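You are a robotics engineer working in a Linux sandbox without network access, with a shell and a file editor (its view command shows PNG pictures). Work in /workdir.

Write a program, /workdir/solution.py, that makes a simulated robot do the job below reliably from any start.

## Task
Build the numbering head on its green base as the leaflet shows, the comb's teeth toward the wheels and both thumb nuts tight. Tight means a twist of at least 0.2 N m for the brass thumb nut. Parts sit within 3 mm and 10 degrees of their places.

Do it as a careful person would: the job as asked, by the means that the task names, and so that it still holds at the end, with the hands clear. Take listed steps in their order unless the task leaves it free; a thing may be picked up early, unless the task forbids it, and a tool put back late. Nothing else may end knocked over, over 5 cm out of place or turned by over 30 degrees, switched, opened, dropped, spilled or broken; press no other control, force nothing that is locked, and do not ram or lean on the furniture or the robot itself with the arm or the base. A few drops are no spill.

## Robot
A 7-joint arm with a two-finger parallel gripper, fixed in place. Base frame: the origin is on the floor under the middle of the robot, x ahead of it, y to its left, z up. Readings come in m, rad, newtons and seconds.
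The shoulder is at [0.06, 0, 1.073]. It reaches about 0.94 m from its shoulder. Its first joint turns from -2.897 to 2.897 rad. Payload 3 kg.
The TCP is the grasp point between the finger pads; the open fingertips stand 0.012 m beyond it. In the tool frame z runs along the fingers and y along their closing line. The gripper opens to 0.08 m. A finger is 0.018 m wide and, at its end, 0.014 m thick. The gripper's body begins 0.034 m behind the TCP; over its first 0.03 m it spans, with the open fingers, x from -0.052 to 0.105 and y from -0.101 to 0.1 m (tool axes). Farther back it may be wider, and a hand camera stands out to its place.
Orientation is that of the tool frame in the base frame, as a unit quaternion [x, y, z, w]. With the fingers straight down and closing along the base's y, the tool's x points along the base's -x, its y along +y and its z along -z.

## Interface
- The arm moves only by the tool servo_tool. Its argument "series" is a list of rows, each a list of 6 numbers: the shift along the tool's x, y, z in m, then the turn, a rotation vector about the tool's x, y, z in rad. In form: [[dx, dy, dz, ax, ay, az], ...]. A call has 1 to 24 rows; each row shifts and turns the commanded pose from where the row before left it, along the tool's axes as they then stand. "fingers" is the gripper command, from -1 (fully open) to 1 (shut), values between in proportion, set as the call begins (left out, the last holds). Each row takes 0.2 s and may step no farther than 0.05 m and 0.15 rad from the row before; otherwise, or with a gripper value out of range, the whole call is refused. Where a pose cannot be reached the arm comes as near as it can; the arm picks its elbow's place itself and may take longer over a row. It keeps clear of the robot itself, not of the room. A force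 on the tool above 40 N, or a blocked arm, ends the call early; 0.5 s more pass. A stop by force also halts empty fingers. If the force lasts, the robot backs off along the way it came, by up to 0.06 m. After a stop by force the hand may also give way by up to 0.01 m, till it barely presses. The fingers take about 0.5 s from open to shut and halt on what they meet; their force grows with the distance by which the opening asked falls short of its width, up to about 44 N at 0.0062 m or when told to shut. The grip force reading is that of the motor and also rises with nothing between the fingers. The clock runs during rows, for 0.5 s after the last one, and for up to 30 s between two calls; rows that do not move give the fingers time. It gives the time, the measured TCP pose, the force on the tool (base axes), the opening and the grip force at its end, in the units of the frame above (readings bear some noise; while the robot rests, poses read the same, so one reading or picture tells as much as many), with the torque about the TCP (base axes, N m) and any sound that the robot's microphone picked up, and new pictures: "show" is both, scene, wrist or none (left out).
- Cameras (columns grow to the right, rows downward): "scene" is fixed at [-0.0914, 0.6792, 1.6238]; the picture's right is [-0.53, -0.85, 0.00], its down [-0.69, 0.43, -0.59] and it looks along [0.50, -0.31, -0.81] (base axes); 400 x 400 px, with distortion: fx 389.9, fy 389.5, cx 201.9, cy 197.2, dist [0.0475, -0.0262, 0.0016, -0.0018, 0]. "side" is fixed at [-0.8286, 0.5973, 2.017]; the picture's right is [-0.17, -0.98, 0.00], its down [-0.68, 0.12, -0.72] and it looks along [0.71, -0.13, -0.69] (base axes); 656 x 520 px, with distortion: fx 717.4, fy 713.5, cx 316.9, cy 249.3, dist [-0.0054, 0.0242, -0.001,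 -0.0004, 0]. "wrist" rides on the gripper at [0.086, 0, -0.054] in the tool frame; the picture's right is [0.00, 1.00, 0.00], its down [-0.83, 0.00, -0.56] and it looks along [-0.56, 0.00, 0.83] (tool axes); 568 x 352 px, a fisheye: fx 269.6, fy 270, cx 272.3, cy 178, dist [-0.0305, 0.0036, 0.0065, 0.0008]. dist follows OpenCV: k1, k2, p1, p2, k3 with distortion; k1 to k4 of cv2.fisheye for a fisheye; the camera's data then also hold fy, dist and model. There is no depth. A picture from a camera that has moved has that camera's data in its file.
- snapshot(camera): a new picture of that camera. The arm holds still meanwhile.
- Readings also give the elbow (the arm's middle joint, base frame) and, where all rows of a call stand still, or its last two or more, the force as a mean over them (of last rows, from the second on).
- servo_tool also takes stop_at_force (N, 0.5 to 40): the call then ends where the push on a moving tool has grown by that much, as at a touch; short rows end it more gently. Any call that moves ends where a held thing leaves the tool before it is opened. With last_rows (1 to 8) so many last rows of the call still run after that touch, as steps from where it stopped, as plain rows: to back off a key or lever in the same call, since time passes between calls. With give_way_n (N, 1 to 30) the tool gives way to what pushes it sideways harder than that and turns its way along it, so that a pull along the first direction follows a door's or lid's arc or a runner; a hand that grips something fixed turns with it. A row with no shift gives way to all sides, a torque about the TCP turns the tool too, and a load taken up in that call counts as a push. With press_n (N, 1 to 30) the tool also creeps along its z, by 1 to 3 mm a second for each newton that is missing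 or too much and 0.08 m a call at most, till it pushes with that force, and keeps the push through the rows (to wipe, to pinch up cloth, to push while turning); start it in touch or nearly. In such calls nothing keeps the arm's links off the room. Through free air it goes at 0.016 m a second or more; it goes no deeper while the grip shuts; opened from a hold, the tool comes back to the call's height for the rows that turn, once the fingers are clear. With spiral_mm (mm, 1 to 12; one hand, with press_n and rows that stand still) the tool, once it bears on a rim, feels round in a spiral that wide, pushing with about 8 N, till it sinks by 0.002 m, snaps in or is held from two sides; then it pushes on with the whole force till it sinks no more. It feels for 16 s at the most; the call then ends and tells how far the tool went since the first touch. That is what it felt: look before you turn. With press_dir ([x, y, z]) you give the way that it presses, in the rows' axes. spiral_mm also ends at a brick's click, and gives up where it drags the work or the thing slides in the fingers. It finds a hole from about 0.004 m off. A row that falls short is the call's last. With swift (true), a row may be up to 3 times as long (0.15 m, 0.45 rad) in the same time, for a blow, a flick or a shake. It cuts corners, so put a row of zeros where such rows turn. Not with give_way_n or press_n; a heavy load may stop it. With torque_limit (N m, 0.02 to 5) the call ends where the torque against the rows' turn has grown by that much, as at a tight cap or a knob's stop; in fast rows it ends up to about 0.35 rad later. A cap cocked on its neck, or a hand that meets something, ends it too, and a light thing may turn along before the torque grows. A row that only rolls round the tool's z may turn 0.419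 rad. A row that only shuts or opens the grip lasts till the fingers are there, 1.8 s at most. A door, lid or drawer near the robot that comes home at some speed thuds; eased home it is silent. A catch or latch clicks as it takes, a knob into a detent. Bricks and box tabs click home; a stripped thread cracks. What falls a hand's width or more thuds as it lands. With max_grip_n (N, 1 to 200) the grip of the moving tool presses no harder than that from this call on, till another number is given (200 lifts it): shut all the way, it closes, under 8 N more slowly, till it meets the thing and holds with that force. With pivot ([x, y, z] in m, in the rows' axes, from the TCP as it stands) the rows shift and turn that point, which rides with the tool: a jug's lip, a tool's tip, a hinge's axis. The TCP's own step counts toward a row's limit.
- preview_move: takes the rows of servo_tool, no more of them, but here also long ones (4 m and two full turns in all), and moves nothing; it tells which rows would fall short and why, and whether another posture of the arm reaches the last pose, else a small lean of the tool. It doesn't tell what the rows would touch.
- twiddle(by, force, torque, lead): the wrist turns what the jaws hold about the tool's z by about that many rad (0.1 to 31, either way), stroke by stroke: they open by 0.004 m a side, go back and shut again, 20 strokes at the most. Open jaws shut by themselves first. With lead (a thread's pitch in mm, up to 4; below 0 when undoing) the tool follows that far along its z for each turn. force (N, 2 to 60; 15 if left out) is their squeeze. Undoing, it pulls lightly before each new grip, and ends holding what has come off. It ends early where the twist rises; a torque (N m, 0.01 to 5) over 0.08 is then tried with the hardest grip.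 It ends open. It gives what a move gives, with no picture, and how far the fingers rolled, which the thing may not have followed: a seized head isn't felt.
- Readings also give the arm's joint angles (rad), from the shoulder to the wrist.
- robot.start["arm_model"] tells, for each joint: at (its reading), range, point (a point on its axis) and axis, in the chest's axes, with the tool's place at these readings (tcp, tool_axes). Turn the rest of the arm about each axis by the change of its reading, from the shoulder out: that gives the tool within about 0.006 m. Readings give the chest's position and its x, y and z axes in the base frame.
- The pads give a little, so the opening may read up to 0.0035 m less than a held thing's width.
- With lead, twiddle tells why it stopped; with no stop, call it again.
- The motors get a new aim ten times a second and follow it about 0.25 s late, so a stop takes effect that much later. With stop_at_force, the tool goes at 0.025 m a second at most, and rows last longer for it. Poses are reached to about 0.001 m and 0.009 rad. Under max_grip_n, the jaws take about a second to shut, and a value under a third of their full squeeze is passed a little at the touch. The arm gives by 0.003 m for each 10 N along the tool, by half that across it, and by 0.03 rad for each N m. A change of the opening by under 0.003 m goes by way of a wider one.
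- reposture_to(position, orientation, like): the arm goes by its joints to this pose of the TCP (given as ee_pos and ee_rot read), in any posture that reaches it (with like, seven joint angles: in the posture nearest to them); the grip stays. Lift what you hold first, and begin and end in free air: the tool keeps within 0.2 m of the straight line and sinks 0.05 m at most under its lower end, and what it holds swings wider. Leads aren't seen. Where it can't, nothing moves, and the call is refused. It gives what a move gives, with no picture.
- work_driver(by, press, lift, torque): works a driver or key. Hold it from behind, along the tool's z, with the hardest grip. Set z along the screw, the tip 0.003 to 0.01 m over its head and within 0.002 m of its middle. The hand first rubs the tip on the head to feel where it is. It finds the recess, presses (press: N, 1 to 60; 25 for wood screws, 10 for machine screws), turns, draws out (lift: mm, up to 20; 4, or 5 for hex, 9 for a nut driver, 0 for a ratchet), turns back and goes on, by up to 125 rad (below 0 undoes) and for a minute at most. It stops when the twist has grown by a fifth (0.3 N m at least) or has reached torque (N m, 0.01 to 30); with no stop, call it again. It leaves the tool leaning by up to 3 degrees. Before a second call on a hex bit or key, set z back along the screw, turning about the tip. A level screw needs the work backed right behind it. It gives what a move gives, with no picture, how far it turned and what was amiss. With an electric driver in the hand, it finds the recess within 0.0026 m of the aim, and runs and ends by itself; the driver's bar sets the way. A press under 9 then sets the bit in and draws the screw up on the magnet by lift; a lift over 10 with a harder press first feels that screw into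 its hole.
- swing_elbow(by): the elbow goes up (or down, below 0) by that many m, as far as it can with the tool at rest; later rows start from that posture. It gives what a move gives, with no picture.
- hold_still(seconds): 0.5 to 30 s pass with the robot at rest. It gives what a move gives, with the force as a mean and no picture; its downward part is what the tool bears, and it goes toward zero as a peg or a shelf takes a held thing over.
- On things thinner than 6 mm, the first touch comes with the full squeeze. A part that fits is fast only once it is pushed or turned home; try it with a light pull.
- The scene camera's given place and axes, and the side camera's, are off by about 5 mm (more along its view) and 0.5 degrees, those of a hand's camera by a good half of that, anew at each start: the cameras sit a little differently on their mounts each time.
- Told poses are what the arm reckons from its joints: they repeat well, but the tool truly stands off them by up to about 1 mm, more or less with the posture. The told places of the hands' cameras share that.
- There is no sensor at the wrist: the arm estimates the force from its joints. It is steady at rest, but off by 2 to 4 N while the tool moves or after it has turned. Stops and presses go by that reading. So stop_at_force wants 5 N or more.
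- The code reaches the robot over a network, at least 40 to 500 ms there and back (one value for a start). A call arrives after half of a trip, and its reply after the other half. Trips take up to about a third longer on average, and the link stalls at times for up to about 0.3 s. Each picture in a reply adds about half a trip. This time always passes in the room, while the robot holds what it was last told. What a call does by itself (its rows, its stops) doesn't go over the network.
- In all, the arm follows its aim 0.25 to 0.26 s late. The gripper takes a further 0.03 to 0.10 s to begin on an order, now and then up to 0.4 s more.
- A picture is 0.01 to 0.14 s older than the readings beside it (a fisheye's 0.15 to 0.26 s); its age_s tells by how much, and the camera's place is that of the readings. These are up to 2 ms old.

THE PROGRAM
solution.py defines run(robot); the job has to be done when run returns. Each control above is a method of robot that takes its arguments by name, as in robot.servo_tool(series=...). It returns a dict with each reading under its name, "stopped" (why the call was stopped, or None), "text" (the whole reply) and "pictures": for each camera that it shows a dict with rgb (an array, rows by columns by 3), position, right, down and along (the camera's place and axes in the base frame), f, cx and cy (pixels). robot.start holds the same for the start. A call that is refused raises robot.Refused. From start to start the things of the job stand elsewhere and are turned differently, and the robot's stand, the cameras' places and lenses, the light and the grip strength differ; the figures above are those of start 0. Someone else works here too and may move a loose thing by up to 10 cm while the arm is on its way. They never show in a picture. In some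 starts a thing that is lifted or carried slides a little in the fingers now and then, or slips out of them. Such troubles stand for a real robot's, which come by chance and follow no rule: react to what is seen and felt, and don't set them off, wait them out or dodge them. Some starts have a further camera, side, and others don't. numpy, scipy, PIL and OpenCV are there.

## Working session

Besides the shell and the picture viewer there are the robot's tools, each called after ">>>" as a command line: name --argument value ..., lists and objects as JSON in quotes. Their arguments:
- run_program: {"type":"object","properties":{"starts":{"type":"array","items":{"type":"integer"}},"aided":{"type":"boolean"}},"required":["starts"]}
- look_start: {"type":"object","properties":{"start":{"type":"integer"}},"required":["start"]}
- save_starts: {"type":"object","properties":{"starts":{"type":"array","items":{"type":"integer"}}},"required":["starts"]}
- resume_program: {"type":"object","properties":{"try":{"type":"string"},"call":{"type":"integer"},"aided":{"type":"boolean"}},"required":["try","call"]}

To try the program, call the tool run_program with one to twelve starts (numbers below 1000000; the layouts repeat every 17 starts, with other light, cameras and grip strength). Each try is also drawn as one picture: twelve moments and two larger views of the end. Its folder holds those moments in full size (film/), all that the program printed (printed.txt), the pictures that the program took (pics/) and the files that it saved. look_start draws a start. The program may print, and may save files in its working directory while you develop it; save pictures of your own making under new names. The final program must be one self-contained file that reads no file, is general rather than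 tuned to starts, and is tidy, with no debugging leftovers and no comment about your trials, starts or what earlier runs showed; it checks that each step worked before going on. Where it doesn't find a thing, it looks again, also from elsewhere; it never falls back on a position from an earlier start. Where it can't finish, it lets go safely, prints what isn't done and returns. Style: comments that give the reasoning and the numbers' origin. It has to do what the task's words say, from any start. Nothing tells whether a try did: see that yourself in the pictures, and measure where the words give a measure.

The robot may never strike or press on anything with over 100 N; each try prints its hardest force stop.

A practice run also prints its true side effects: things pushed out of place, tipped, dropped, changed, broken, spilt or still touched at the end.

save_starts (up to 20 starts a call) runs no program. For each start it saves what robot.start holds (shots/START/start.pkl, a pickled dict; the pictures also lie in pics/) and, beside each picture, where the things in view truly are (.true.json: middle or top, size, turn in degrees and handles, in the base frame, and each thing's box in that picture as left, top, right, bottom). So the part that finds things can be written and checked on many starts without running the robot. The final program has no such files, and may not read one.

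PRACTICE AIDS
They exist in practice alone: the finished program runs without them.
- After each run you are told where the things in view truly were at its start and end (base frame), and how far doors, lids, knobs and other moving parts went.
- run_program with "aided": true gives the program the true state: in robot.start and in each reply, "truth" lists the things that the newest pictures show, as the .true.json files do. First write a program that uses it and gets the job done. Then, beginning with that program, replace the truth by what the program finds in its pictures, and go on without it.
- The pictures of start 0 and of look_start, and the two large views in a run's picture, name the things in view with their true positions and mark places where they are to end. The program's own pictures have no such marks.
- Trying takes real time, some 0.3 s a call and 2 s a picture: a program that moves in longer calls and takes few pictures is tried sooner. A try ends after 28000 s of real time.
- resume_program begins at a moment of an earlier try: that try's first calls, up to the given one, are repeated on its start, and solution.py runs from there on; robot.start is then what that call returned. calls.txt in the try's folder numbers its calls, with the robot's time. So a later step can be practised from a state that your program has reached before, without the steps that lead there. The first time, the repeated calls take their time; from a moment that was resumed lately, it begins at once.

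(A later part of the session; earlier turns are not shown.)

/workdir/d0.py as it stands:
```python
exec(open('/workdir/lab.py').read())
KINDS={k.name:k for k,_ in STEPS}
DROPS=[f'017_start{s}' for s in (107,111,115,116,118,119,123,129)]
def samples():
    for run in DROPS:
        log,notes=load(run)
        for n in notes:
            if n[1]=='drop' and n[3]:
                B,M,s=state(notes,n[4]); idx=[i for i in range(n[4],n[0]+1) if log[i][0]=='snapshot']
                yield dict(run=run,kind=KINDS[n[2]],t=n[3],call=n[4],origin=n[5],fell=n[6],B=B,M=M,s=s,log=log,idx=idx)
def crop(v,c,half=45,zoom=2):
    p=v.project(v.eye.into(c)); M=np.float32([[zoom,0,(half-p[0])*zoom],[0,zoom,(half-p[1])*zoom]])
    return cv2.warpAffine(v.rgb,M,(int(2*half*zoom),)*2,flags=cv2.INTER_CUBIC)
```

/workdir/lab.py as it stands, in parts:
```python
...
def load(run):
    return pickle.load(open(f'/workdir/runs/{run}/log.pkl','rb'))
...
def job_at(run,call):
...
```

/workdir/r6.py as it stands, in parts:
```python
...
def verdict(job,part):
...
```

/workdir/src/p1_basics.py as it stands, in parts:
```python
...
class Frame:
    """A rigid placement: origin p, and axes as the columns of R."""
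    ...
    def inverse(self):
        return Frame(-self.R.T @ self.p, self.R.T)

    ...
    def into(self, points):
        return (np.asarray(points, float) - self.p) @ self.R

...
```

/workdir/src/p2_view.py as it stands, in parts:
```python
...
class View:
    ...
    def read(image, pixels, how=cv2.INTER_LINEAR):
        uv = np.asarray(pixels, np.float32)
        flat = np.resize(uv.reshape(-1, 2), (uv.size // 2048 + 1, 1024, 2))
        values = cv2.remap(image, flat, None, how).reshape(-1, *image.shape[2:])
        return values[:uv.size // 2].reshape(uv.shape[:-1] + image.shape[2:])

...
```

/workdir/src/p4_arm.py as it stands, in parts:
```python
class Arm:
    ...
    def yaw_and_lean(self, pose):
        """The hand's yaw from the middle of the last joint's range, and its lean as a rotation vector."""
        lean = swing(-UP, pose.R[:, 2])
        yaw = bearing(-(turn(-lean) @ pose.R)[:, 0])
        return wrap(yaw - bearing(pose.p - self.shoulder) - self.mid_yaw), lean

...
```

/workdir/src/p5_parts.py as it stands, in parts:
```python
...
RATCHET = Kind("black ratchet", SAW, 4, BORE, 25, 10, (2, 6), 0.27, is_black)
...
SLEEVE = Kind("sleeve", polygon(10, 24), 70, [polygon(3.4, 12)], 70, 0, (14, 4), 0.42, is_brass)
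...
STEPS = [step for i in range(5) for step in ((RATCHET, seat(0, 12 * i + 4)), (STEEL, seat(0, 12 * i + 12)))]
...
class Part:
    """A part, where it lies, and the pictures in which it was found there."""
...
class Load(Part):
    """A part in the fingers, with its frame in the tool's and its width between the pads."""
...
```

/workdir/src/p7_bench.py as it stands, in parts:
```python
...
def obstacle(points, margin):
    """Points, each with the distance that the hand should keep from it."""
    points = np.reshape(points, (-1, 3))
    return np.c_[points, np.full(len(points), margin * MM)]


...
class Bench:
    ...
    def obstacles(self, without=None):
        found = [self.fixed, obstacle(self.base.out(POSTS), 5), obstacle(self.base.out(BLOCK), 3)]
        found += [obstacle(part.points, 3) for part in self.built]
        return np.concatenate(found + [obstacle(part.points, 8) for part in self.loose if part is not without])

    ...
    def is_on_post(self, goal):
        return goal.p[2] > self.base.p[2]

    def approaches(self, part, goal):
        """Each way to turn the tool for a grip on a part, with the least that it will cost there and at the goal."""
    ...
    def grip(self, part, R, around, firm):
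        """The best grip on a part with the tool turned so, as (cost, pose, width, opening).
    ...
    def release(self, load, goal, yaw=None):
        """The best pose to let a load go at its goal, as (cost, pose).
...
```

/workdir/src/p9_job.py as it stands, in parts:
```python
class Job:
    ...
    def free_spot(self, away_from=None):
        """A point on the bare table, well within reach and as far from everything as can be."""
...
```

```bash
cd /workdir && sed -n 290,560p src/p9_job.py
```

```text
        grid = top_grid(Frame(at_height(bench.base.p, bench.table)), 0.3, 0.3, 0.01)
        samples = [view.colours(grid) for view in self.first_views]
        bare = np.any([seen for _, seen in samples], 0)
        for rgb, seen in samples:
            shade = np.dstack(tint(rgb)[:2])
            bare &= ~seen | (np.linalg.norm(shade - np.median(shade[seen], 0), axis=2) < 0.15)
        spots = grid[cv2.erode(np.uint8(bare), np.ones((9, 9))) > 0]
        spots = [spot for spot in spots if 0.38 < flat_distance(spot, self.arm.shoulder) < 0.7
                 and (away_from is None or flat_distance(spot, away_from.middle) > HAND_SPAN)]
        if not spots:
            raise Trouble("there is no free spot on the table")
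        things = bench.obstacles()[::3]
        return max(spots, key=lambda spot: bench.openness(spot, things) - 0.05 * flat_distance(spot, bench.base.p))

    # Putting it down

    def load_bottom(self, pose):
        return pose.out(self.load.points)[:, 2].min()

    def bring(self, spot=None):
        """Takes the load to just over its post, or over a spot, and looks how it is held now.

        Gives the pose at which to let it go; None if, as it is held, there is none."""
        arm, bench, load = self.arm, self.bench, self.load
        top = bench.table + 10 * MM if spot else bench.tips
        for _ in range(4):
            goal = spot or self.goal
            _, pose = bench.release(load, goal, 2.2 if load.kind is NUT and not spot else None)
            if pose is None:
                return None
            self.travel(pose.raised(top + 14 * MM - self.load_bottom(pose)))
            view = arm.look()
            score, held = fit_in_hand(load.kind, load.frame, view)
            LOG(' hand sup %.2f' % score, (held.p - load.frame.p) * 1e3, np.degrees(rotvec(held.R @ load.frame.R.T)), ERR(load.kind, arm.pose @ held), 'op', arm.opening)  #DEV
            NOTE('hand', load.kind.name, arm.pose @ held, arm.mount, arm.pose @ load.frame)  #DEV
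            if score < 0.2:
                return pose if spot else None
            if not spot and not follow_base([view], bench, [Part(load.kind, arm.pose @ held)]):
                self.find_base_again([view.behind([Part(load.kind, view.tool @ held)]) for view in self.overview(bench.base)])
                continue
            better = (spot or self.goal) @ goal.inverse() @ pose @ load.frame @ held.inverse()
            change, load.frame = pose.inverse() @ better, held
            if np.linalg.norm(change.p) < 3 * MM and np.hypot(*rotvec(change.R)[:2]) < 0.06:
                return better
        return pose if spot else None

    def lower(self, pose, top, force=8):
        """Lines the load up just over a height, and lowers it to a pose till it meets something."""
        self.arm.go(pose.raised(max(top + 5 * MM - self.load_bottom(pose), 0)), step=0.01, still=1)
        arrived = self.arm.go(pose, step=0.005, stop_at_force=force)
        self.check_load()
        return arrived

    def let_go(self):
        """Opens the fingers and lifts them over the posts' tips."""
        arm = self.arm
        arm.grip((self.load or NUT).width + RELEASE)
        self.load = None
        self.rise(max(self.bench.tips + 20 * MM - lowest(arm.aim, hand_boxes(arm.opening)), 25 * MM))

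    def set_down(self, spot):
        """Leaves the load on the table, to take a new grip on it, and looks how it has come to rest."""
        kind = self.load.kind
        pose = self.bring(spot) or self.bring(Frame(spot.p, (self.arm.pose @ self.load.frame).R))
        if pose is None:
            raise Trouble("it can't be set down as it is held")
        self.lower(pose.raised(-MM), self.bench.table, force=6)
        middle = self.arm.pose.out(self.load.middle)
        LOG(' set down', kind.name, 'tilt %.0f' % np.degrees(np.arccos((self.arm.pose @ self.load.frame).R[2, 2])), 'low %.1f' % ((self.load_bottom(self.arm.pose) - self.bench.table) * 1e3), 'pitch %.2f' % np.arcsin(self.arm.pose.R[2, 0]), self.arm.now["stopped"])  #DEV
        self.let_go()
        self.find_again(kind, middle)

    def depth(self):
        """How far the load reaches below the posts' tips."""
        return self.bench.tips - self.load_bottom(self.arm.pose)

    def thread(self, kind):
        """Slips the load over its post, as far as the hand can follow it."""
        for nudge in NUDGES:
            pose = self.bring()
            if pose is None:
                break
            pose = pose.moved(nudge)
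            arrived = self.lower(pose, self.bench.tips, force=6 if kind is NUT else 8)
            LOG(' thread', arrived, 'depth %.1f' % (self.depth() * 1e3), 'drop %.0f' % (((pose @ self.load.frame).p - self.goal.p)[2] * 1e3), 'F', self.arm.now["wrist_force"], 'yaw %.2f' % self.arm.yaw_and_lean(pose)[0])  #DEV
            if kind is NUT:
                entered = self.start_nut(pose)
            elif kind.tall:
                entered = arrived or self.feel_in(pose)
            else:
                entered = arrived or self.depth() > 9 * MM
            if entered:
                return
            self.rise(max(self.depth(), 0) + 12 * MM)
        self.set_down(Frame(self.free_spot()))
        raise Trouble("it doesn't go over its post as it was held")

    def feel_in(self, pose):
        """Feels over the shoulder 14 mm down a side post, on which the sleeve and the comb have hardly any play."""
        arm = self.arm
        down = (arm.pose.R.T @ -UP).tolist()
        arm.take_over(self.robot.servo_tool(series=[STILL] * 2, press_n=8, spiral_mm=3, press_dir=down))
        self.check_load()
        LOG('  spiral depth %.1f' % (self.depth() * 1e3), arm.now["stopped"], arm.now["wrist_force"], arm.now["t"])  #DEV
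        if self.depth() < 24 * MM:
            return False
        arm.go(Frame(at_height(arm.aim.p, pose.p[2] + MM), arm.aim.R), step=0.005, stop_at_force=8)
        return True

    # The thumb nuts

    def start_nut(self, pose):
        """Gives a nut that rests on its stud two thirds of a turn; a light pull tells if the thread has caught."""
        arm = self.arm
        axis, start = Frame(at_height((pose @ self.load.frame).p, 0)), Frame(at_height(pose.p, arm.pose.p[2]), pose.R)
        arm.go(*[axis.spun(-angle) @ axis.inverse() @ start for angle in np.arange(0.14, 4.3, 0.14)], press_n=5)
        arm.take_over(arm.now)
        self.check_load()
        low = arm.pose
        arm.go(low.raised(8 * MM), step=0.002, stop_at_force=6)
        caught = arm.pose.p[2] - low.p[2] < 2 * MM
        LOG('  turned, sank %.1f' % ((start.p[2] - low.p[2]) * 1e3), 'caught', caught, 'rose %.1f' % ((arm.pose.p[2] - low.p[2]) * 1e3), arm.now["wrist_force"])  #DEV
        self.check_load()
        if caught:
            arm.go(low)
        return caught

    def reach_round_nut(self, frame):
        """Lowers the open fingers round a nut on its stud. Held off its middle, it would drag the base along."""
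        arm = self.arm
        # From this yaw the last joint has room for a half turn.
        R = tool_axes(bearing(frame.p - arm.shoulder) + arm.mid_yaw + 0.4)
        self.travel(Frame(at_height(frame.p, max(arm.aim.p[2], frame.p[2] + 20 * MM)), R), NUT.width + RELEASE)
        if not arm.go(Frame(frame.p + MM * UP, R), step=0.005, stop_at_force=9):
            raise Trouble("the fingers met something on the way down")

    def nut_holds(self):
        """Twists a nut with the full grip, and tells whether it stood still.

        The fingers slip round it only at about 0.3 N m. Then its twelve corners push them
        apart by 1.7 mm, once in 0.52 rad; while it turns along, their opening doesn't change."""
        arm, openings = self.arm, []
        arm.grip(0, force=28)
        for _ in range(6):
            arm.go(arm.aim.spun(0.11), still=1)
            openings.append(arm.opening)
            LOG('   twist', arm.now["torque"][2], arm.opening, arm.now["grip_force"], np.hypot(*arm.now["wrist_force"][:2]).round(1), NUTYAW())  #DEV
        arm.grip(NUT.width + RELEASE)
        arm.go(arm.aim.spun(-0.66))
        return np.ptp(openings) > 0.7 * MM

    def tighten(self, frame):
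        """Runs a started nut down its thread, of 1 mm pitch, till it sits on the plate and takes the twist."""
        arm, tight = self.arm, False
        for _ in range(8):
            self.reach_round_nut(frame)
            if frame.p[2] - self.goal.p[2] < 2.5 * MM:
                tight = self.nut_holds() and self.nut_holds()
            if not tight:
                arm.take_over(self.robot.twiddle(by=31, force=15, torque=0.15, lead=1.0))
                LOG(' twiddle', arm.now["stopped"], arm.now.get("fingers rolled"), arm.now.get("strokes"), NUTYAW(), 't', arm.now["t"])  #DEV
            self.let_go()
            frame = self.find_on_post(NUT)
            if frame is None:
                raise Trouble("it came off its stud")
            if tight and frame.p[2] - self.goal.p[2] < 3 * MM:
                return
            tight = False
            if QUICK: return  #DEV
        raise Trouble("it doesn't come tight")

    # The whole job

    def find_on_post(self, kind):
        """Looks for a part on its post, from its seat up; None if two more looks from other sides don't show it."""
        bench = self.bench
        for turned in (None, 0.0, 0.9):
            if turned is None:
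                view = self.arm.look()
            else:
                view = self.look_at(self.goal.p, 0.2, facing_outward(self.arm, bench.base) + turned, 0.1)
            follow_base([view], bench, [Part(kind, self.goal)])
            seated = [self.goal.spun(spin) for spin in kind.spins()] if kind is RATCHET else [self.goal]
            heights = np.arange(0, bench.tips + kind.height - self.goal.p[2], 3 * MM)
            for rises in (heights[:4 if kind is NUT else 1], heights):
                guesses = [frame.raised(rise) for frame in seated for rise in rises]
                score, frame = best_fit(kind, [view], guesses, 0.5 * MM, 1.5 * MM, reaches=(3, 2, 1.5, 1.5))
                LOG(' seat sup %.2f' % score, (frame.p - self.goal.p) * 1e3, has_colour(kind, [view], frame), ERR(kind, frame), 't', self.arm.now["t"])  #DEV
                NOTE('seat', kind.name, frame, self.arm.mount)  #DEV
                if score > kind.least and has_colour(kind, [view], frame):
                    return frame
        return None

    def recover(self, kind):
        """Frees the hand after a trouble, and finds out where the part is; gives its frame if it is on its post."""
        arm, bench = self.arm, self.bench
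        if not self.load:
            arm.grip(max(arm.opening, kind.width + RELEASE))
        self.rise(30 * MM)
        self.check_load()
        if self.load and (self.load.kind is not kind or self.load.width != kind.width):
            self.set_down(Frame(self.free_spot(), (arm.pose @ self.load.frame).R))
        known = sum(part.kind is kind for part in bench.loose)
        if self.load or known >= sum(needed is kind for needed, _ in self.steps):
            return None
        on_post = self.find_on_post(kind) if flat_distance(arm.pose.p, self.goal.p) < 0.06 else None
        if on_post is None:
            self.search(kind)
        return on_post

    def install(self, kind):
        """Does one step, and takes it up again from where the part is when something goes wrong."""
        on_post, troubled = None, False
        self.bench.failed, self.empty_spots = [], []
        for _ in range(8):
            try:
                if troubled:
                    on_post = self.recover(kind)
                troubled = False
                if on_post is None:
                    if not self.load:
                        self.fetch(kind)
                    self.thread(kind)
                    self.let_go()
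                    on_post = self.find_on_post(kind)
                if on_post is None:
                    raise Trouble("it isn't on its post")
                if kind is NUT:
                    return self.tighten(on_post)
                if on_post.p[2] - self.goal.p[2] < 2.5 * MM:
                    return
                print(f"{kind.name}: it has stuck above its seat")
                self.bench.loose.insert(0, Part(kind, on_post))
                on_post = None
            except Trouble as trouble:
                print(f"{kind.name}: {trouble}")
                LOG('TROUBLE', kind.name, trouble, 'call', len(REC.log) - 1, self.arm.now.get('sound'))  #DEV
                troubled = True
        raise Lost(f"the {kind.name} can't be fitted")

    def build(self):
        if self.bench is None:
            self.study_table()
        while self.steps:
            kind = self.steps[0][0]
            LOG('STEP', 17 - len(self.steps), kind.name, 'call', len(REC.log) - 1)  #DEV
            SAVE(self)  #DEV
            self.install(kind)
            self.bench.built.append(Part(kind, self.goal))
            self.steps.pop(0)

    def withdraw(self):
        """Puts down what is still held, right where it is if need be, and lifts the hand clear."""
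        if self.load:
            with contextlib.suppress(Trouble):
                self.set_down(Frame(self.free_spot()))
        if self.load:
            self.arm.go(self.arm.aim.raised(self.bench.table - self.load_bottom(self.arm.aim)), step=0.003, stop_at_force=6)
            self.let_go()
        self.rise(0.08)


def run(robot):
    job = Job(robot)
    try:
        job.build()
        print("The numbering head is built and both thumb nuts are tight.")
    except (Trouble, Lost) as trouble:
        print(f"Stopped: {trouble}. Not fitted: {', '.join(kind.name for kind, _ in job.steps)}.")
    job.withdraw()
```

```bash
cd /workdir && cat r6.py lab.py dev/resume.py dev/t10.py dev/rec.py build.py ed.py
```

```text
exec(open('/workdir/d0.py').read()); exec(open('/workdir/d7.py').read().split("if __name__")[0].split('\n',1)[1])
from multiprocessing import Pool
def setup(run,kind,frame,origin=None):
    log,notes=load(run); c=[n[0] for n in notes if n[1]=='state'][0]
    job,log,notes=job_at(run,c); b=job.bench
    if run<'018': b.note_rests(job.views)
    n={RATCHET:4,STEEL:5,BRASS:10,SLEEVE:11,COMB:12,PLATE:13,NUT:14}[kind]
    b.built=[]
    for k,p in STEPS[:n+1]:
        [b.loose.remove(q) for q in [q for q in b.loose if q.kind is k][:1]]; b.built.append(Part(k,b.base@p))
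    b.built.pop(); job.steps=STEPS[n:]
    part=Part(kind,frame); b.loose.insert(0,part)
    return job,part
def verdict(job,part):
    b=job.bench
    def tr(part,goal):
        p=job.plan(part,goal); return p and desc(job,part,goal,p)+' w%.0f'%(p[1].width*1e3)
    d=tr(part,job.goal)
    if d: return 'direct '+d
    place=job.free_spot(); tilt=np.arccos(part.frame.R[2,2])
    for nm,R in [('upright',np.eye(3))]+[('side',turn([0,np.pi/2,0]))]*int(tilt>0.8)+[('asis',part.frame.R)]:
        d=tr(part,Frame(place,R))
        if d: return nm+' '+d
    def dr():
        p=b.plan_drag(part)
        return p and 'yaw %.1f pitch %.2f at %s shift %s'%(job.arm.yaw_and_lean(p[0])[0],np.arcsin(p[0].R[2,0]),(b.base.into(p[0].p+toe(p[0].R))*1e3).round(),(p[1]@b.base.R*1e3).round())
    d=dr()
    if d: return 'drag '+d
    keep=b.loose; b.loose=[o for o in keep if not(o.kind.tall and 0<flat_distance(o.middle,part.middle)<HAND_SPAN)]
    if len(keep)>len(b.loose):
        d=tr(part,Frame(place,part.frame.R)) or dr()
        if d: return 'blocker '+d
    return 'NONE'
def one(a):
    i,run,name,f=a; kind=KINDS[name]; job,part=setup(run,kind,Frame(*f[:2])); t0=time.process_time(); v=verdict(job,part)
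    return '%s %s %s %s tilt %.0f: %s %.0fs'%(i,run[9:],name[-7:],(job.bench.base.into(part.middle)*1e3).round().astype(int),np.degrees(np.arccos(part.frame.R[2,2])),v,time.process_time()-t0)
if __name__=='__main__':
    F=pickle.load(open('fallen.pkl','rb')); S=list(samples())
    A=[(i,S[i]['run'],S[i]['kind'].name,F[i]) for i in sorted(F)]
    for run in ('018_start136','018_start142','018_start146','018_start151'):
        for n in load(run)[1]:
            if n[1]=='inspect': A.append(('c%d'%n[0],run,n[2],n[3]))
    if len(sys.argv)>1: A=[a for a in A if eval(sys.argv[1],{'i':a[0]})]
    with Pool(2) as p:
        for r in p.imap(one,A): print(r[:150])
"""Offline helpers: load the source pieces and recorded tries."""
import pickle,glob,json,sys,time
for f in sorted(glob.glob('/workdir/src/p*.py')): exec(compile(open(f).read(),f,'exec'))
def load(run):
    return pickle.load(open(f'/workdir/runs/{run}/log.pkl','rb'))
def pose_of(r): return Frame(r['ee_pos'],Rotation.from_quat(r['ee_rot']).as_matrix())
def view_at(log,i,mount=None):
    j=i
    while 'ee_pos' not in log[j][2]: j-=1
    v=View(log[i][2]['pictures']['wrist'])
    if mount is None: mount=pose_of(log[0][2]).inverse()@View(log[0][2]['pictures']['wrist']).eye
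    v.mount=mount; v.opening=log[j][2]['opening']; v.ride(pose_of(log[j][2]),mount,v.opening)
    return v
def sheet(ims,name='a',cols=2):
    ims=[np.ascontiguousarray(np.clip(i,0,255).astype(np.uint8)) for i in ims]
    while len(ims)%cols: ims.append(ims[0]*0)
    cv2.imwrite(f'/workdir/view/{name}.png',np.vstack([np.hstack(ims[k:k+cols]) for k in range(0,len(ims),cols)])[...,::-1])
def label(im,t):
    im=np.ascontiguousarray(np.clip(im,0,255).astype(np.uint8)); cv2.putText(im,str(t),(5,18),0,0.55,(255,255,0),1); return im
R9=[f'009_start{s}' for s in (1,2,3,6,7,8,11,12,15,19,25,27)]

def overlay(view,shape,frame,zoom=4,half=None,text=''):
    pts,px,n=draw(shape,view,view.eye.inverse()@frame)
    c=px.mean(0) if len(px) else view.centre
    half=half or 50
    M=np.float32([[zoom,0,(half-c[0])*zoom],[0,zoom,(half-c[1])*zoom]])
    im=cv2.warpAffine(view.rgb,M,(int(2*half*zoom),)*2,flags=cv2.INTER_CUBIC)
    im=label(255*(np.clip(im,0,255)/255)**0.75,text)
    for p in px: cv2.circle(im,tuple(np.round((p*zoom+M[:,2])*8).astype(int).tolist()),8,(0,255,0),-1,cv2.LINE_AA,3)
    return im
np.set_printoptions(linewidth=200,suppress=True,precision=2)
LOG=NOTE=STOCK=SAVE=NUTYAW=lambda *a:None
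ERR=lambda *a:''
def calls(log,a,b,B=None):
    for i in range(a,min(b,len(log))):
        n,k,r=log[i]
        if 'ee_pos' not in r: print(i,n); continue
        p=np.array(r['ee_pos']); p=B.into(p) if B else p
        print(i,n[:5],len(k.get('series',[])),{x:(round(y,2) if isinstance(y,float) else y) for x,y in k.items() if x!='series'},'t',r['t'],(p*1e3).round(1),'F',r['wrist_force'],'T',r['torque'],'op',r['opening'],(r['stopped'] or '')[:38],r.get('sound') or '')
def state(notes,call=10**9):
    s=[n for n in notes if n[1]=='state' and n[0]<=call][-1][2]
    return Frame(*s['base']),Frame(*s['mount']),s
class Rb: pass
def job_at(run,call):
    log,notes=load(run); B,M,s=state(notes,call)
    rb=Rb(); rb.start=log[0][2]; job=Job(rb); arm=job.arm; arm.mount=M
    arm.take_over([r for _,_,r in log[:call+1] if 'ee_pos' in r][-1])
    b=job.bench=Bench.__new__(Bench); b.__dict__.update({k:v for k,v in s.items() if k in('fixed',)}); b.failed=[]
    b.arm,b.base=arm,B; b.table,b.tips=B.p[2]-BASE_HEIGHT,B.p[2]+POST_TIP
    kinds={k.name:k for k,_ in STEPS}
    job.first_views=job.views=[view_at(log,i,M) for i in [i for i,c in enumerate(log) if c[0]=='snapshot'][1:4]]
    b.loose=[Part(kinds[n],Frame(*f),job.views) for n,f in s['loose']]
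    job.steps=STEPS[16-s['steps']:]; b.built=[Part(k,B@p) for k,p in STEPS[:16-s['steps']]]
    return job,log,notes


def restore(robot, run, call):
    """A Job as it stood at the start of the step that holds this call of an earlier try."""
    log, notes = _pickle.load(open(f'/workdir/runs/{run}/log.pkl', 'rb'))
    s = [n for n in notes if n[1] == 'state' and n[0] <= call][-1][2]
    live, robot.start = robot.start, log[0][2]
    job = Job(robot)
    robot.log[0] = log[0]
    arm = job.arm
    arm.mount = Frame(*s['mount'])
    arm.take_over(live if 'ee_pos' in live else [r for _, _, r in log[:call + 1] if 'ee_pos' in r][-1])
    b = job.bench = Bench.__new__(Bench)
    b.arm, b.base, b.fixed, b.failed = arm, Frame(*s['base']), s['fixed'], []
    b.table, b.tips = b.base.p[2] - BASE_HEIGHT, b.base.p[2] + POST_TIP
    kinds = {k.name: k for k, _ in STEPS}
    idx = [i for i, c in enumerate(log) if c[0] == 'snapshot'][1:4]
    job.first_views = [View(log[i][2]['pictures']['wrist']).ride(Frame(log[i-1][2]['ee_pos'], Rotation.from_quat(log[i-1][2]['ee_rot']).as_matrix()), arm.mount, 0.08) for i in idx]
    b.loose = [Part(kinds[n], Frame(*f), job.first_views) for n, f in s['loose']]
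    job.first_parts = [Part(kinds[n], Frame(*f)) for n, f in s['first']]
    job.overviews = 1
    job.steps = STEPS[16 - s['steps']:]
    b.built = [Part(k, b.base @ p) for k, p in STEPS[:16 - s['steps']]]
    return job


# Test: goes on from just after a search in an earlier try of the short job.
import glob as _glob
def run(robot):
    hits = []
    for f in sorted(_glob.glob('/workdir/runs/*/log.pkl')):
        name = f.split('/')[-2]
        if name[:3] not in RESUMED: continue
        log, notes = _pickle.load(open(f, 'rb'))
        hits += [(abs(c[2]['t'] - robot.start['t']) / 3 + 1e3 * np.linalg.norm(np.subtract(c[2]['ee_pos'], robot.start['ee_pos'])), name, i) for i, c in enumerate(log) if 'ee_pos' in c[2]]
    _, name, call = min(hits); print('resumed', min(hits))
    log, notes = _pickle.load(open(f'/workdir/runs/{name}/log.pkl', 'rb'))
    n = [n for n in notes if n[1] == 'search' and n[0] <= call + 1][-1]
    job = restore(robot, name, call); b = job.bench
    kinds = {k.name: k for k, _ in STEPS}
    short = [STEPS[i] for i in (0, 1, 2, 11, 12, 13, 14)]
    done = 7 - len(job.steps)
    known = [Part(kinds[k], Frame(p, R), job.first_views) for k, p, R in n[4]]
    b.built, b.loose, job.steps = known[:done], known[done:], short[done:]
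    REC.base = b.base.p
    try:
        for k in range(MORE):
            kind = job.steps[0][0]
            job.search(kind)
            job.install(kind)
            b.built.append(Part(kind, job.goal)); job.steps.pop(0)
            print('fitted', kind.name)
    except (Trouble, Lost) as e: print('FAILED', e)
    job.withdraw()
RESUMED = ('018',)
MORE = 1
def _recover(self, kind, _r=Job.recover):
    steps = self.steps
    left = sum(p.kind is kind for p in self.first_parts) - sum(p.kind is kind for p in self.bench.built)
    self.steps = [steps[0]] * left
    try: return _r(self, kind)
    finally: self.steps = steps
Job.recover = _recover


import pickle as _pickle, time as _time
np.set_printoptions(linewidth=200, suppress=True, precision=2)
QUICK = False
class _Rec:
    def __init__(s, robot):
        s._r = robot; s.start = robot.start; s.Refused = robot.Refused; s.log = [('start', {}, robot.start)]; s.notes=[]
        s.truth = robot.start.get('truth')
        s.known = []; s.tcp = np.zeros(3); s.base = None; s.watch()
    def watch(s):
        for t in s.truth or []:
            c = np.array(t['centre'])
            if np.linalg.norm(c - s.tcp) < 0.045 or (s.base is not None and flat_distance(c, s.base) < 0.05 and t['tilt'] < 5): continue
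            if not any(k['name'] == t['name'] and np.linalg.norm(c - k['centre']) < 0.003 for k in s.known):
                s.known.append(t)
                if len(s.log) > 18: LOG('   NEW', t['name'], c * 1e3, 'yaw', t['yaw'], 'tilt', t['tilt'], 'call', len(s.log) - 1)
    def __getattr__(s, name):
        f = getattr(s._r, name)
        def call(**k):
            r = f(**k); s.log.append((name, k, r))
            if r.get('truth'): s.truth = r['truth']
            if 'ee_pos' in r: s.tcp = np.array(r['ee_pos'])
            if name == 'snapshot': s.watch()
            if r.get('sound'): LOG('   sound', r['sound'], 'call', len(s.log)-1)
            return r
        return call
def NOTE(*a): REC.notes.append((len(REC.log)-1,)+tuple((x.p,x.R) if isinstance(x,Frame) else x for x in a))
def LOG(*a):
    with open('dev.txt','a') as f: print(*a,file=f)
_KN={'ratchet':RATCHET,'steel':STEEL,'letter':BRASS,'sleeve':SLEEVE,'comb':COMB,'plate':PLATE,'nut':NUT}
def ERR(kind,frame):
    T=[t for t in REC.truth or [] if any(n in t['name'] and k is kind for n,k in _KN.items())]
    if not T: return ''
    c=frame.out([0.006*(kind is COMB),0,-kind.height/2]); t=min(T,key=lambda t:np.linalg.norm(c-t['centre']))
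    return 'err %s tilt %s'%(((c-t['centre'])*1e3).round(1),t['tilt'])+(' dyaw %.0f'%np.degrees(wrap(bearing(frame.R[:,0])-np.radians(t['yaw']))) if kind.flat_sides else '')
def STOCK(bench): LOG('stock',[(p.kind.name[-5:],*(p.middle*1e3).round().astype(int).tolist()) for p in bench.loose])
def NUTYAW():
    T=[t for t in REC.truth or [] if 'nut' in t['name'] and flat_distance(t['centre'],REC.tcp)<0.02]
    return [(t['centre'][2],t['yaw']) for t in T]
def SAVE(job):
    REC.base=job.bench.base.p
    F=lambda f:(f.p,f.R); b=job.bench
    REC.notes.append((len(REC.log)-1,'state',dict(mount=F(job.arm.mount),base=F(b.base),fixed=b.fixed,first=[(p.kind.name,F(p.frame)) for p in job.first_parts],steps=len(job.steps),loose=[(p.kind.name,F(p.frame)) for p in b.loose])))
_run = run
def run(robot):
    global REC
    REC = _Rec(robot)
    try: _run(REC)
    except (Exception, SystemExit) as e:
        import traceback; LOG(traceback.format_exc()); print('CRASH', repr(e))
    finally:
        LOG('END t',[r['t'] for _,_,r in REC.log if 't' in r][-1],'cpu %.0f'%_time.process_time())
        _pickle.dump((REC.log, REC.notes), open('log.pkl', 'wb'))
"""python3 build.py [dev|quick|final] [extra files]: joins src/p*.py into solution.py."""
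import sys,glob
mode=sys.argv[1]
text=''.join(open(f).read() for f in sorted(glob.glob('/workdir/src/p*.py')))
if mode=='final':
    text=''.join(l for l in text.splitlines(True) if '#DEV' not in l)
else:
    text+=''.join(open(f).read() for f in sys.argv[2:])
    rec=open('/workdir/dev/rec.py').read()
    text+=rec.replace('QUICK = False','QUICK = True') if mode=='quick' else rec
compile(text,'solution.py','exec')
open('/workdir/solution.py','w').write(text); print(len(text.splitlines()),'lines')
def sub(f,a,b,n=1):
    f='/workdir/'+f
    s=open(f).read(); assert s.count(a)>=1,(f,a); assert n==0 or s.count(a)==n,(f,a,s.count(a)); open(f,'w').write(s.replace(a,b))
def cut(f,a,b,new):
    """Replaces from the start of a up to the start of b (None: the end)."""
    f='/workdir/'+f
    s=open(f).read(); assert s.count(a)==1,(f,a,s.count(a)); i=s.index(a); j=len(s) if b is None else s.index(b,i+1)
    open(f,'w').write(s[:i]+new+s[j:])
```

```bash
cd /workdir && cat src/p6_finding.py; cat dev/t9.py; ls; ls runs/021_start136 | head -30; du -sh runs; df -h . | tail -1
```

```text
def top_grid(frame, half_x, half_y, cell):
    """Points that cover a rectangle in a frame's plane, as a picture's rows and columns."""
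    x, y = np.meshgrid(np.arange(-half_x, half_x, cell), np.arange(-half_y, half_y, cell))
    return frame.out(np.dstack([x, y, 0 * x]))


def tint(rgb):
    """Redness and yellowness as logs of ratios, which shade doesn't change, and the brightness."""
    logs = np.log(rgb + 8)
    return logs[..., 0] - logs[..., 1], logs[..., 1] - logs[..., 2], rgb.mean(-1)


def has_colour(kind, views, frame):
    tints = [tint(np.median(rgb[seen], 0)) for rgb, seen in (v.colours(frame.out(kind.face)) for v in views)
             if seen.mean() > 0.6]
    return bool(tints) and kind.colour(*np.mean(tints, 0))


def base_match(views, centre, half):
    """The level placement, near a centre, that looks most like a red bar on a green block, and its score."""
    cell = 4 * MM
    grid = top_grid(Frame(centre), half, half, cell)
    yaws, window = np.arange(0, np.pi, 0.13), top_grid(Frame(), 0.12, 0.121, cell)
    scores = np.zeros((len(yaws), *grid.shape[:2]))
    for view in views:
        rgb, seen = view.colours(grid)
        redness, yellowness, _ = tint(rgb)
        red = np.clip((redness - 0.2) / 0.3, 0, 1) * np.clip((0.45 - yellowness) / 0.2, 0, 1) * seen
        green = np.clip(yellowness - redness, -0.1, 0.5) * (redness < 0.1) * seen
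        for score, yaw in zip(scores, yaws):
            x, y, _ = abs(window @ turn_z(yaw) / MM).transpose(2, 0, 1)
            bar, block = (x < 56) & (y < 14), (x < 68) & (y < 44) & (y > 20)
            around = (x < 95) & (y < 75) & ((x > 80) | (y > 60))
            red_bar, green_block = (cv2.filter2D(np.float32(image), -1, inner / inner.sum() - outer / outer.sum())
                                    for image, inner, outer in ((red, bar, block), (green, block, around)))
            score += np.maximum(red_bar, 0) * np.maximum(green_block, 0)
    best = np.unravel_index(scores.argmax(), scores.shape)
    return scores[best], Frame(grid[best[1:]], turn_z(yaws[best[0]]))


def edge_field(views, grid):
    """How clearly and which way edges run in the grid's plane, with their angles doubled.

    Edges that aren't in that plane fall apart from view to view and average out."""
    field, count = 0, 0
    for view in views:
        colours, seen = view.colours(grid)
        gx, gy = (cv2.Scharr(colours, -1, dx, 1 - dx) / 32 for dx in (1, 0))
        xx, yy, xy = (cv2.GaussianBlur((a * b).sum(2), (0, 0), 0.7) for a, b in ((gx, gx), (gy, gy), (gx, gy)))
        field = field + np.dstack([xx - yy, 2 * xy]) * (seen / (xx + yy + 2 * FAINT ** 2))[..., None]
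        count = count + seen
    return np.float32(field / np.maximum(count, min(len(views), 2))[..., None])


def stencil(points, tangents, size):
    """A square picture, to match with `edge_field`, of edges at so many cells from its middle."""
    x, y = np.clip(np.round(points[:, :2]).astype(int) + size, 0, 2 * size).T
    angle = 2 * np.arctan2(tangents[:, 1], tangents[:, 0])
    picture = np.zeros((2 * size + 1, 2 * size + 1, 2), np.float32)
    np.add.at(picture, (y, x), -np.c_[np.cos(angle), np.sin(angle)])
    return picture


def outline_matches(kind, views, area, half_x, half_y, most):
    """The placements in the area's plane where the kind's top face fits the edges best."""
    cell = 1.5 * MM
    grid = top_grid(area, half_x, half_y, cell)
    field = edge_field(views, grid)
    rows = kind.shape.rows
    rows = rows[rows[:, 8] > 0.5]
    scores = []
    for spin in kind.spins():
        outline = stencil(rows[:, :3] @ turn_z(spin).T / cell, rows[:, 3:6] @ turn_z(spin).T, int(kind.radius / cell) + 2)
        scores.append(sum(cv2.filter2D(field[..., i], -1, outline[..., i]) for i in (0, 1)) / len(rows))
    best, spin = np.max(scores, 0), np.array(kind.spins())[np.argmax(scores, 0)]
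    peaks = np.argwhere((best > 0.2) & (best == cv2.dilate(best, np.ones((15, 15)))))
    peaks = sorted(map(tuple, peaks), key=lambda at: -best[at])[:most]
    return [Frame(grid[at], area.R @ turn_z(spin[at])) for at in peaks]


def best_fit(kind, views, guesses, shift, rise, tilt=0.0, reaches=(4, 3, 2, 1.5, 1.5)):
    """Fits a part from each guess, within these spreads; gives the best support and its placement."""
    sigma = [shift, shift, rise, tilt, tilt, 0.1 * bool(kind.repeats)]
    return max((fit(kind.shape, views, guess, sigma, reaches) for guess in guesses), key=first)


def teeth_evidence(views, frame):
    """How much the pictures speak for teeth on a comb's +x side: by their edges, and by their being grey."""
    edges, greys = np.concatenate([borne_out(TEETH, view, frame) for view in views]), []
    for view in views:
        points = TEETH.facing(frame.into(view.eye.p))[0] * (1, 0, 1)
        rgb, seen = view.colours(frame.out(points))
        red, yellow, _ = tint(rgb[seen])
        greys.append(np.exp(-0.5 * ((red + yellow) / 0.1) ** 2))
    return (edges.sum() + 0.5 * np.concatenate(greys).sum()) / (len(edges) + 10)


def teeth_side(views, frame):
    """The comb's frame with x toward its teeth, and by how much that side beats the next likeliest."""
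    ends = [frame] if frame.R[2, 2] > 0.9 else [frame, COMB.turned_over(frame)]
    sides = [end.spun(quarter * np.pi / 2) for end in ends for quarter in range(4)]
    (second, _), (best, side) = sorted(((teeth_evidence(views, side), side) for side in sides), key=first)[-2:]
    return side, best - second


def marked_points(views):
    """The places of marks, such as print, that show in two pictures from different sides."""
    sift, marks, points = cv2.SIFT_create(), [], []
    for view in views:
        keys, looks = sift.detectAndCompute(np.uint8(view.rgb.mean(2)), np.uint8(view.depth > 1))
        if len(keys) > 1:
            marks.append((view.eye.p, view.rays([key.pt for key in keys]) @ view.eye.R.T, looks))
    for (p, rays_p, looks_p), (q, rays_q, looks_q) in itertools.combinations(marks, 2):
        for pair, runner_up in cv2.BFMatcher().knnMatch(looks_p, looks_q, k=2):
            s, t = rays_p[pair.queryIdx], rays_q[pair.trainIdx]
            across = np.cross(s, t)
            if pair.distance < 0.8 * runner_up.distance and np.linalg.norm(across) > 0.15:
                far_p, far_q, gap = np.linalg.solve(np.c_[s, -t, unit(across)], q - p)
                if min(far_p, far_q) > 0.05 and abs(gap) < 2 * MM:
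                    points.append(p + far_p * s)
    return np.reshape(points, (-1, 3))


def find_leaflet(views, base):
    """The middle of the leaning leaflet, z out of its face; None if the pictures don't show it."""
    table = base.p[2] - BASE_HEIGHT
    points = marked_points(views)
    away = np.linalg.norm((points - base.p)[:, :2], axis=1)
    points, printed = points[(points[:, 2] > table + 15 * MM) & (away > 0.09) & (away < 0.7)], []
    for a, b, c in np.random.default_rng(0).choice(points, (800, 3)) if len(points) else []:
        normal = unit(np.cross(b - a, c - a))
        on = points[abs((points - a) @ normal) < 3 * MM]
        if 0.2 < abs(normal[2]) < 0.8 and len(on) > len(printed):
            printed = on
    if len(printed) < 25:
        return None
    centre = printed.mean(0)
    normal = np.linalg.svd(printed - centre, full_matrices=False)[2][2]
    normal *= np.sign(normal[2])
    level = unit(np.cross(UP, normal))
    up_slope = np.cross(normal, level)
    foot = Frame(centre + up_slope * (table - centre[2]) / up_slope[2], np.c_[level, up_slope, normal])
    # The print doesn't show how far the sheet goes, so its two side edges are looked for.
    cell = 3 * MM
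    edges = edge_field(views, top_grid(foot.moved(0.09 * up_slope), 0.4, 0.08, cell))[..., 0].mean(0)
    span = round(LEAFLET[0] / cell)
    middles = np.arange(len(edges) - span) * cell - 0.4 + LEAFLET[0] / 2
    left, right = np.percentile(foot.into(printed)[:, 0], (2, 98))
    covers = (middles - left < LEAFLET[0] / 2) & (right - middles < LEAFLET[0] / 2)
    return foot.nudged([middles[np.argmax(edges[:-span] + edges[span:] + covers)], LEAFLET[1] / 2, 0, 0, 0, 0])


# Test of the recovery: a short job in which the fingers let each part go once, somewhere on its way.
_travel, _install = Job.travel, Job.install
def _inj_travel(self, goal, opening=0.08):
    arm, b = self.arm, self.bench
    if self.load and getattr(self, 'slips', 0) and flat_distance(goal.p, self.goal.p) < 0.06:
        self.slips -= 1; kind = self.load.kind
        path = [arm.aim] + b.path(arm.aim, goal, self.boxes(opening), True)
        s = np.r_[0, np.cumsum([np.linalg.norm(p.p - q.p) + 1e-6 for p, q in zip(path, path[1:])])]
        at = self.rng.uniform(0.1, 0.95) * s[-1]; k = np.searchsorted(s, at); w = (at - s[k - 1]) / (s[k] - s[k - 1])
        here = Frame(path[k - 1].p * (1 - w) + path[k].p * w, path[k].R if k > 1 else path[0].R)
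        arm.go(*path[1:k], here)
        if kind.tall:
            arm.go(Frame(here.p + 0.005 * UP, turn(0.2 * heading(self.rng.uniform(0, 7))) @ here.R))
        LOG('INJECT at', b.base.into(arm.pose.out(self.load.middle)) * 1e3, 'bottom %.0f' % ((self.load_bottom(arm.pose) - b.table) * 1e3), 'share %.2f' % (at / s[-1]))
        arm.go(arm.aim, *path[k:k + 3], fingers=fingers_for(kind.width + 8 * MM))
        arm.grip(0)
        self.check_load()
    _travel(self, goal, opening)
def _inj_install(self, kind):
    self.slips = 1
    if not hasattr(self, 'rng'): self.rng = np.random.default_rng(int(self.bench.base.p[0] * 1e6))
    _install(self, kind)
Job.travel, Job.install = _inj_travel, _inj_install
_study = Job.study_table
def _short_study(self):
    _study(self)
    self.steps = [STEPS[i] for i in (0, 1, 2, 11, 12, 13, 14)]
    self.spare = list(self.bench.loose)
Job.study_table = _short_study
def _recover(self, kind, _r=Job.recover):
    steps = self.steps
    left = sum(p.kind is kind for p in self.first_parts) - sum(p.kind is kind for p in self.bench.built)
    self.steps = [steps[0]] * left
    try: return _r(self, kind)
    finally: self.steps = steps
Job.recover = _recover
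bak
build.py
c1.py
c2.py
c3.py
c4.py
c5.py
cal9.pkl
cal_avg.pkl
cal_cam.pkl
cal_mix.pkl
cal_tcp.pkl
cal_x.pkl
d0.py
d1.py
d2.py
d3.py
d4.py
d5.py
d6.py
d7.py
d8.py
d9.py
dev
e1.py
e10.py
e11.py
e12.py
e13.py
e14.py
e15.py
e16.py
e17.py
e18.py
e19.py
e2.py
e20.py
e21.py
e22.py
e23.py
e24.py
e25.py
e3.py
e4.py
e5.py
e6.py
e7.py
e8.py
e9.py
ed.py
fallen.pkl
geo.py
lab.py
lay.py
m1.py
m2.py
m2b.py
m3.py
m4.py
m5.py
o0.txt
o1.txt
o2.txt
o3.txt
pics
r1.py
r2.py
r3.py
r4.py
r5.py
r6.py
r7.py
r8.py
rows.pkl
runs
sheet.py
shots
solution.py
src
start0
t_base.py
v1.py
view
calls.txt
dev.txt
film
film.png
log.pkl
pics
printed.txt
solution.py
1.8G	runs
/dev/vda        252G  3.4G   78G   5% /
```

```bash
cd /workdir && cat d7.py | head -40; cat > r9.py <<'EOF'
exec(open('/workdir/r6.py').read().split("if __name__=='__main__':\n    F=")[0])
def state021(call):
    log,notes=load('021_start136'); n=[n for n in notes if n[1]=='inspect' and n[0]<=call and n[2]==RATCHET.name][-1]
    job,log,n18=job_at('018_start136',38); b=job.bench
    s=[n for n in n18 if n[1]=='search' and n[0]<=39][-1]
    kinds={k.name:k for k,_ in STEPS}
    b.built=[]; b.loose=[Part(kinds[k],Frame(p,R)) for k,p,R in s[4]]; job.steps=STEPS
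    sl=[m for m in notes if m[1]=='inspect' and m[2]=='sleeve'][0]
    [p for p in b.loose if p.kind is SLEEVE][0].frame=Frame(*sl[3])
    part=Part(RATCHET,Frame(*n[3])); b.loose.insert(0,part)
    return job,part
if __name__=='__main__':
  for c in (41,52,63,74,85,109,127,145):
    job,part=state021(c); b=job.bench
    print(c,(b.base.into(part.middle)*1e3).round(1),'tilt %.0f'%np.degrees(np.arccos(part.frame.R[2,2])),verdict(job,part))
EOF
python3 r9.py
```

```text
exec(open('/workdir/lab.py').read())
def desc(job,part,goal,plan):
    b,arm=job.bench,job.arm; pose,load,op=plan; held=load.frame
    c,rel=b.release(load,goal)
    y,l=arm.yaw_and_lean(pose); y2,l2=arm.yaw_and_lean(rel)
    drop=((rel@held).p[2]-goal.p[2]) if b.is_on_post(goal) else (rel@held).out(part.kind.body)[:,2].min()-b.table
    around=np.r_[b.obstacles(part),obstacle(part.points,3)]
    return 'yaw %.1f pitch %.2f roll %.2f room %.1f slack %.0f pinch %s | yaw %.1f lean %.2f drop %.0f'%(y,np.arcsin(pose.R[2,0]),pose.R[2,1],min(9,b.room(pose,hand_boxes(op),around)),(op-load.width)*1e3,(held.out([0,0,-part.kind.pinch[0]])[::2]*1e3).round().astype(int),y2,np.linalg.norm(l2),drop*1e3)
if __name__=='__main__':
  for run in sys.argv[1:] or ['015_start102','017_start118','015_start103','015_start104','015_start106','017_start107','017_start111','017_start115','017_start116','017_start129','010_start15','010_start3']:
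    log,notes=load(run); first_call=[n[0] for n in notes if n[1]=='state'][0]
    job,log,notes=job_at(run,first_call); b=job.bench; b.failed=[]; b.note_rests(job.views); job.steps=list(STEPS); b.built=[]
    print(run); T=0
    while job.steps:
        kind=job.steps[0][0]; t0=time.time()
        for part in sorted([p for p in b.loose if p.kind is kind],key=lambda p:flat_distance(p.middle,job.arm.shoulder)):
            plan=b.plan(part,job.goal)
            if plan: break
        dt=time.time()-t0; T+=dt
        d=desc(job,part,job.goal,plan) if plan else 'NONE'
        if len(sys.argv)>1 or not ('pitch 0.00 roll 0.00' in d.replace('-0.00','0.00') and 'slack 20' in d and 'room 0' not in d): print('  ',17-len(job.steps),kind.name[-7:],d,'%.1fs'%dt)
        b.loose.remove(part); b.built.append(Part(kind,job.goal)); job.steps.pop(0)
    print('   T %.1f'%T)
41 [-33.4  29.2  -0.4] tilt 15 drag yaw -0.2 pitch -0.75 at [-33.  29.   2.] shift [ 7. 25.  0.]
52 [-29.5  43.3  -3. ] tilt 3 drag yaw -0.8 pitch -0.38 at [-30.  43.  -1.] shift [ 7. 25.  0.]
63 [-24.8  57.9 -15.8] tilt 66 drag yaw -0.8 pitch -0.25 at [-27.  63. -23.] shift [-0. 25.  0.]
74 [-25.6  79.5 -27. ] tilt 177 drag yaw -0.8 pitch 0.00 at [-26.  79. -25.] shift [-0. 25.  0.]
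85 [-25.5  97.1 -27.3] tilt 179 side yaw -1.6 pitch -0.53 roll -0.00 room 0.3 slack 20 pinch [ 7 11] | yaw 1.4 lean 0.99 drop 8 w29
109 [ 41.  158.5 -15.3] tilt 90 side yaw -1.8 pitch -0.00 roll -0.19 room 0.5 slack 20 pinch [0 6] | yaw -0.9 lean 0.00 drop 0 w29
127 [-68.8 155.2 -15.2] tilt 90 side yaw -0.9 pitch 0.00 roll -0.17 room 0.8 slack 20 pinch [0 6] | yaw -0.9 lean 0.00 drop 0 w29
145 [ 23.  163.2 -15.3] tilt 90 side yaw -0.9 pitch 0.00 roll -0.17 room 0.7 slack 20 pinch [0 6] | yaw -0.9 lean 0.00 drop 0 w29
```

```bash
cd /workdir && cat > r10.py <<'EOF'
exec(open('/workdir/r9.py').read().split("if __name__=='__main__':\n  for c")[0])
def diag(job,part,goal,n=14):
    b=job.bench; around=np.r_[b.obstacles(part),obstacle(part.points,3)]; k=0; tot=0; gr=0
    for least,cost,R in sorted(b.approaches(part,goal),key=first):
        if least==np.inf: break
        tot+=1
        extra,pose,width,op=b.grip(part,R,around,b.is_on_post(goal))
        if extra<np.inf:
            gr+=1
            ld=Load(part.kind,pose.inverse()@part.frame,width); c,rel=b.release(ld,goal)
            if k<n or c<np.inf and k<2*n: print('  least %.2f extra %.2f yaw %.2f pitch %.2f roll %.2f'%(least,extra,job.arm.yaw_and_lean(pose)[0],np.arcsin(R[2,0]),R[2,1]),(ld.middle*1e3).round(),'axis',ld.frame.R[:,2],'release %.2f'%c); k+=1
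    print(' approaches',tot,'grips',gr)
if __name__=='__main__':
  for c in map(int,sys.argv[1:]):
    job,part=state021(c); b=job.bench
    print(c,(b.base.into(part.middle)*1e3).round(1),'base',b.base.p,b.base.R[:,0],'part',part.middle)
    print('goal'); diag(job,part,job.goal,8)
    print('spot'); diag(job,part,Frame(job.free_spot()),8)
EOF
python3 r10.py 52 74 127
```

```text
52 [-29.5  43.3  -3. ] base [0.44 0.39 0.77] [-0.71  0.71  0.  ] part [0.43 0.34 0.77]
goal
 approaches 112 grips 0
spot
 approaches 112 grips 0
74 [-25.6  79.5 -27. ] base [0.44 0.39 0.77] [-0.71  0.71  0.  ] part [0.4  0.32 0.74]
goal
 approaches 0 grips 0
spot
 approaches 0 grips 0
127 [-68.8 155.2 -15.2] base [0.44 0.39 0.77] [-0.71  0.71  0.  ] part [0.38 0.24 0.75]
goal
  least 1.71 extra 0.38 yaw -0.95 pitch 0.52 roll -0.17 [-5.  0.  9.] axis [-0.87 -0.   -0.5 ] release inf
  least 1.72 extra 0.25 yaw -0.94 pitch 0.39 roll -0.17 [-3.  0.  8.] axis [-0.92 -0.   -0.38] release inf
 approaches 15 grips 2
spot
  least 1.71 extra 0.38 yaw -0.95 pitch 0.52 roll -0.17 [-5.  0.  9.] axis [-0.87 -0.   -0.5 ] release inf
  least 1.72 extra 0.25 yaw -0.94 pitch 0.39 roll -0.17 [-3.  0.  8.] axis [-0.92 -0.   -0.38] release inf
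 approaches 15 grips 2
```

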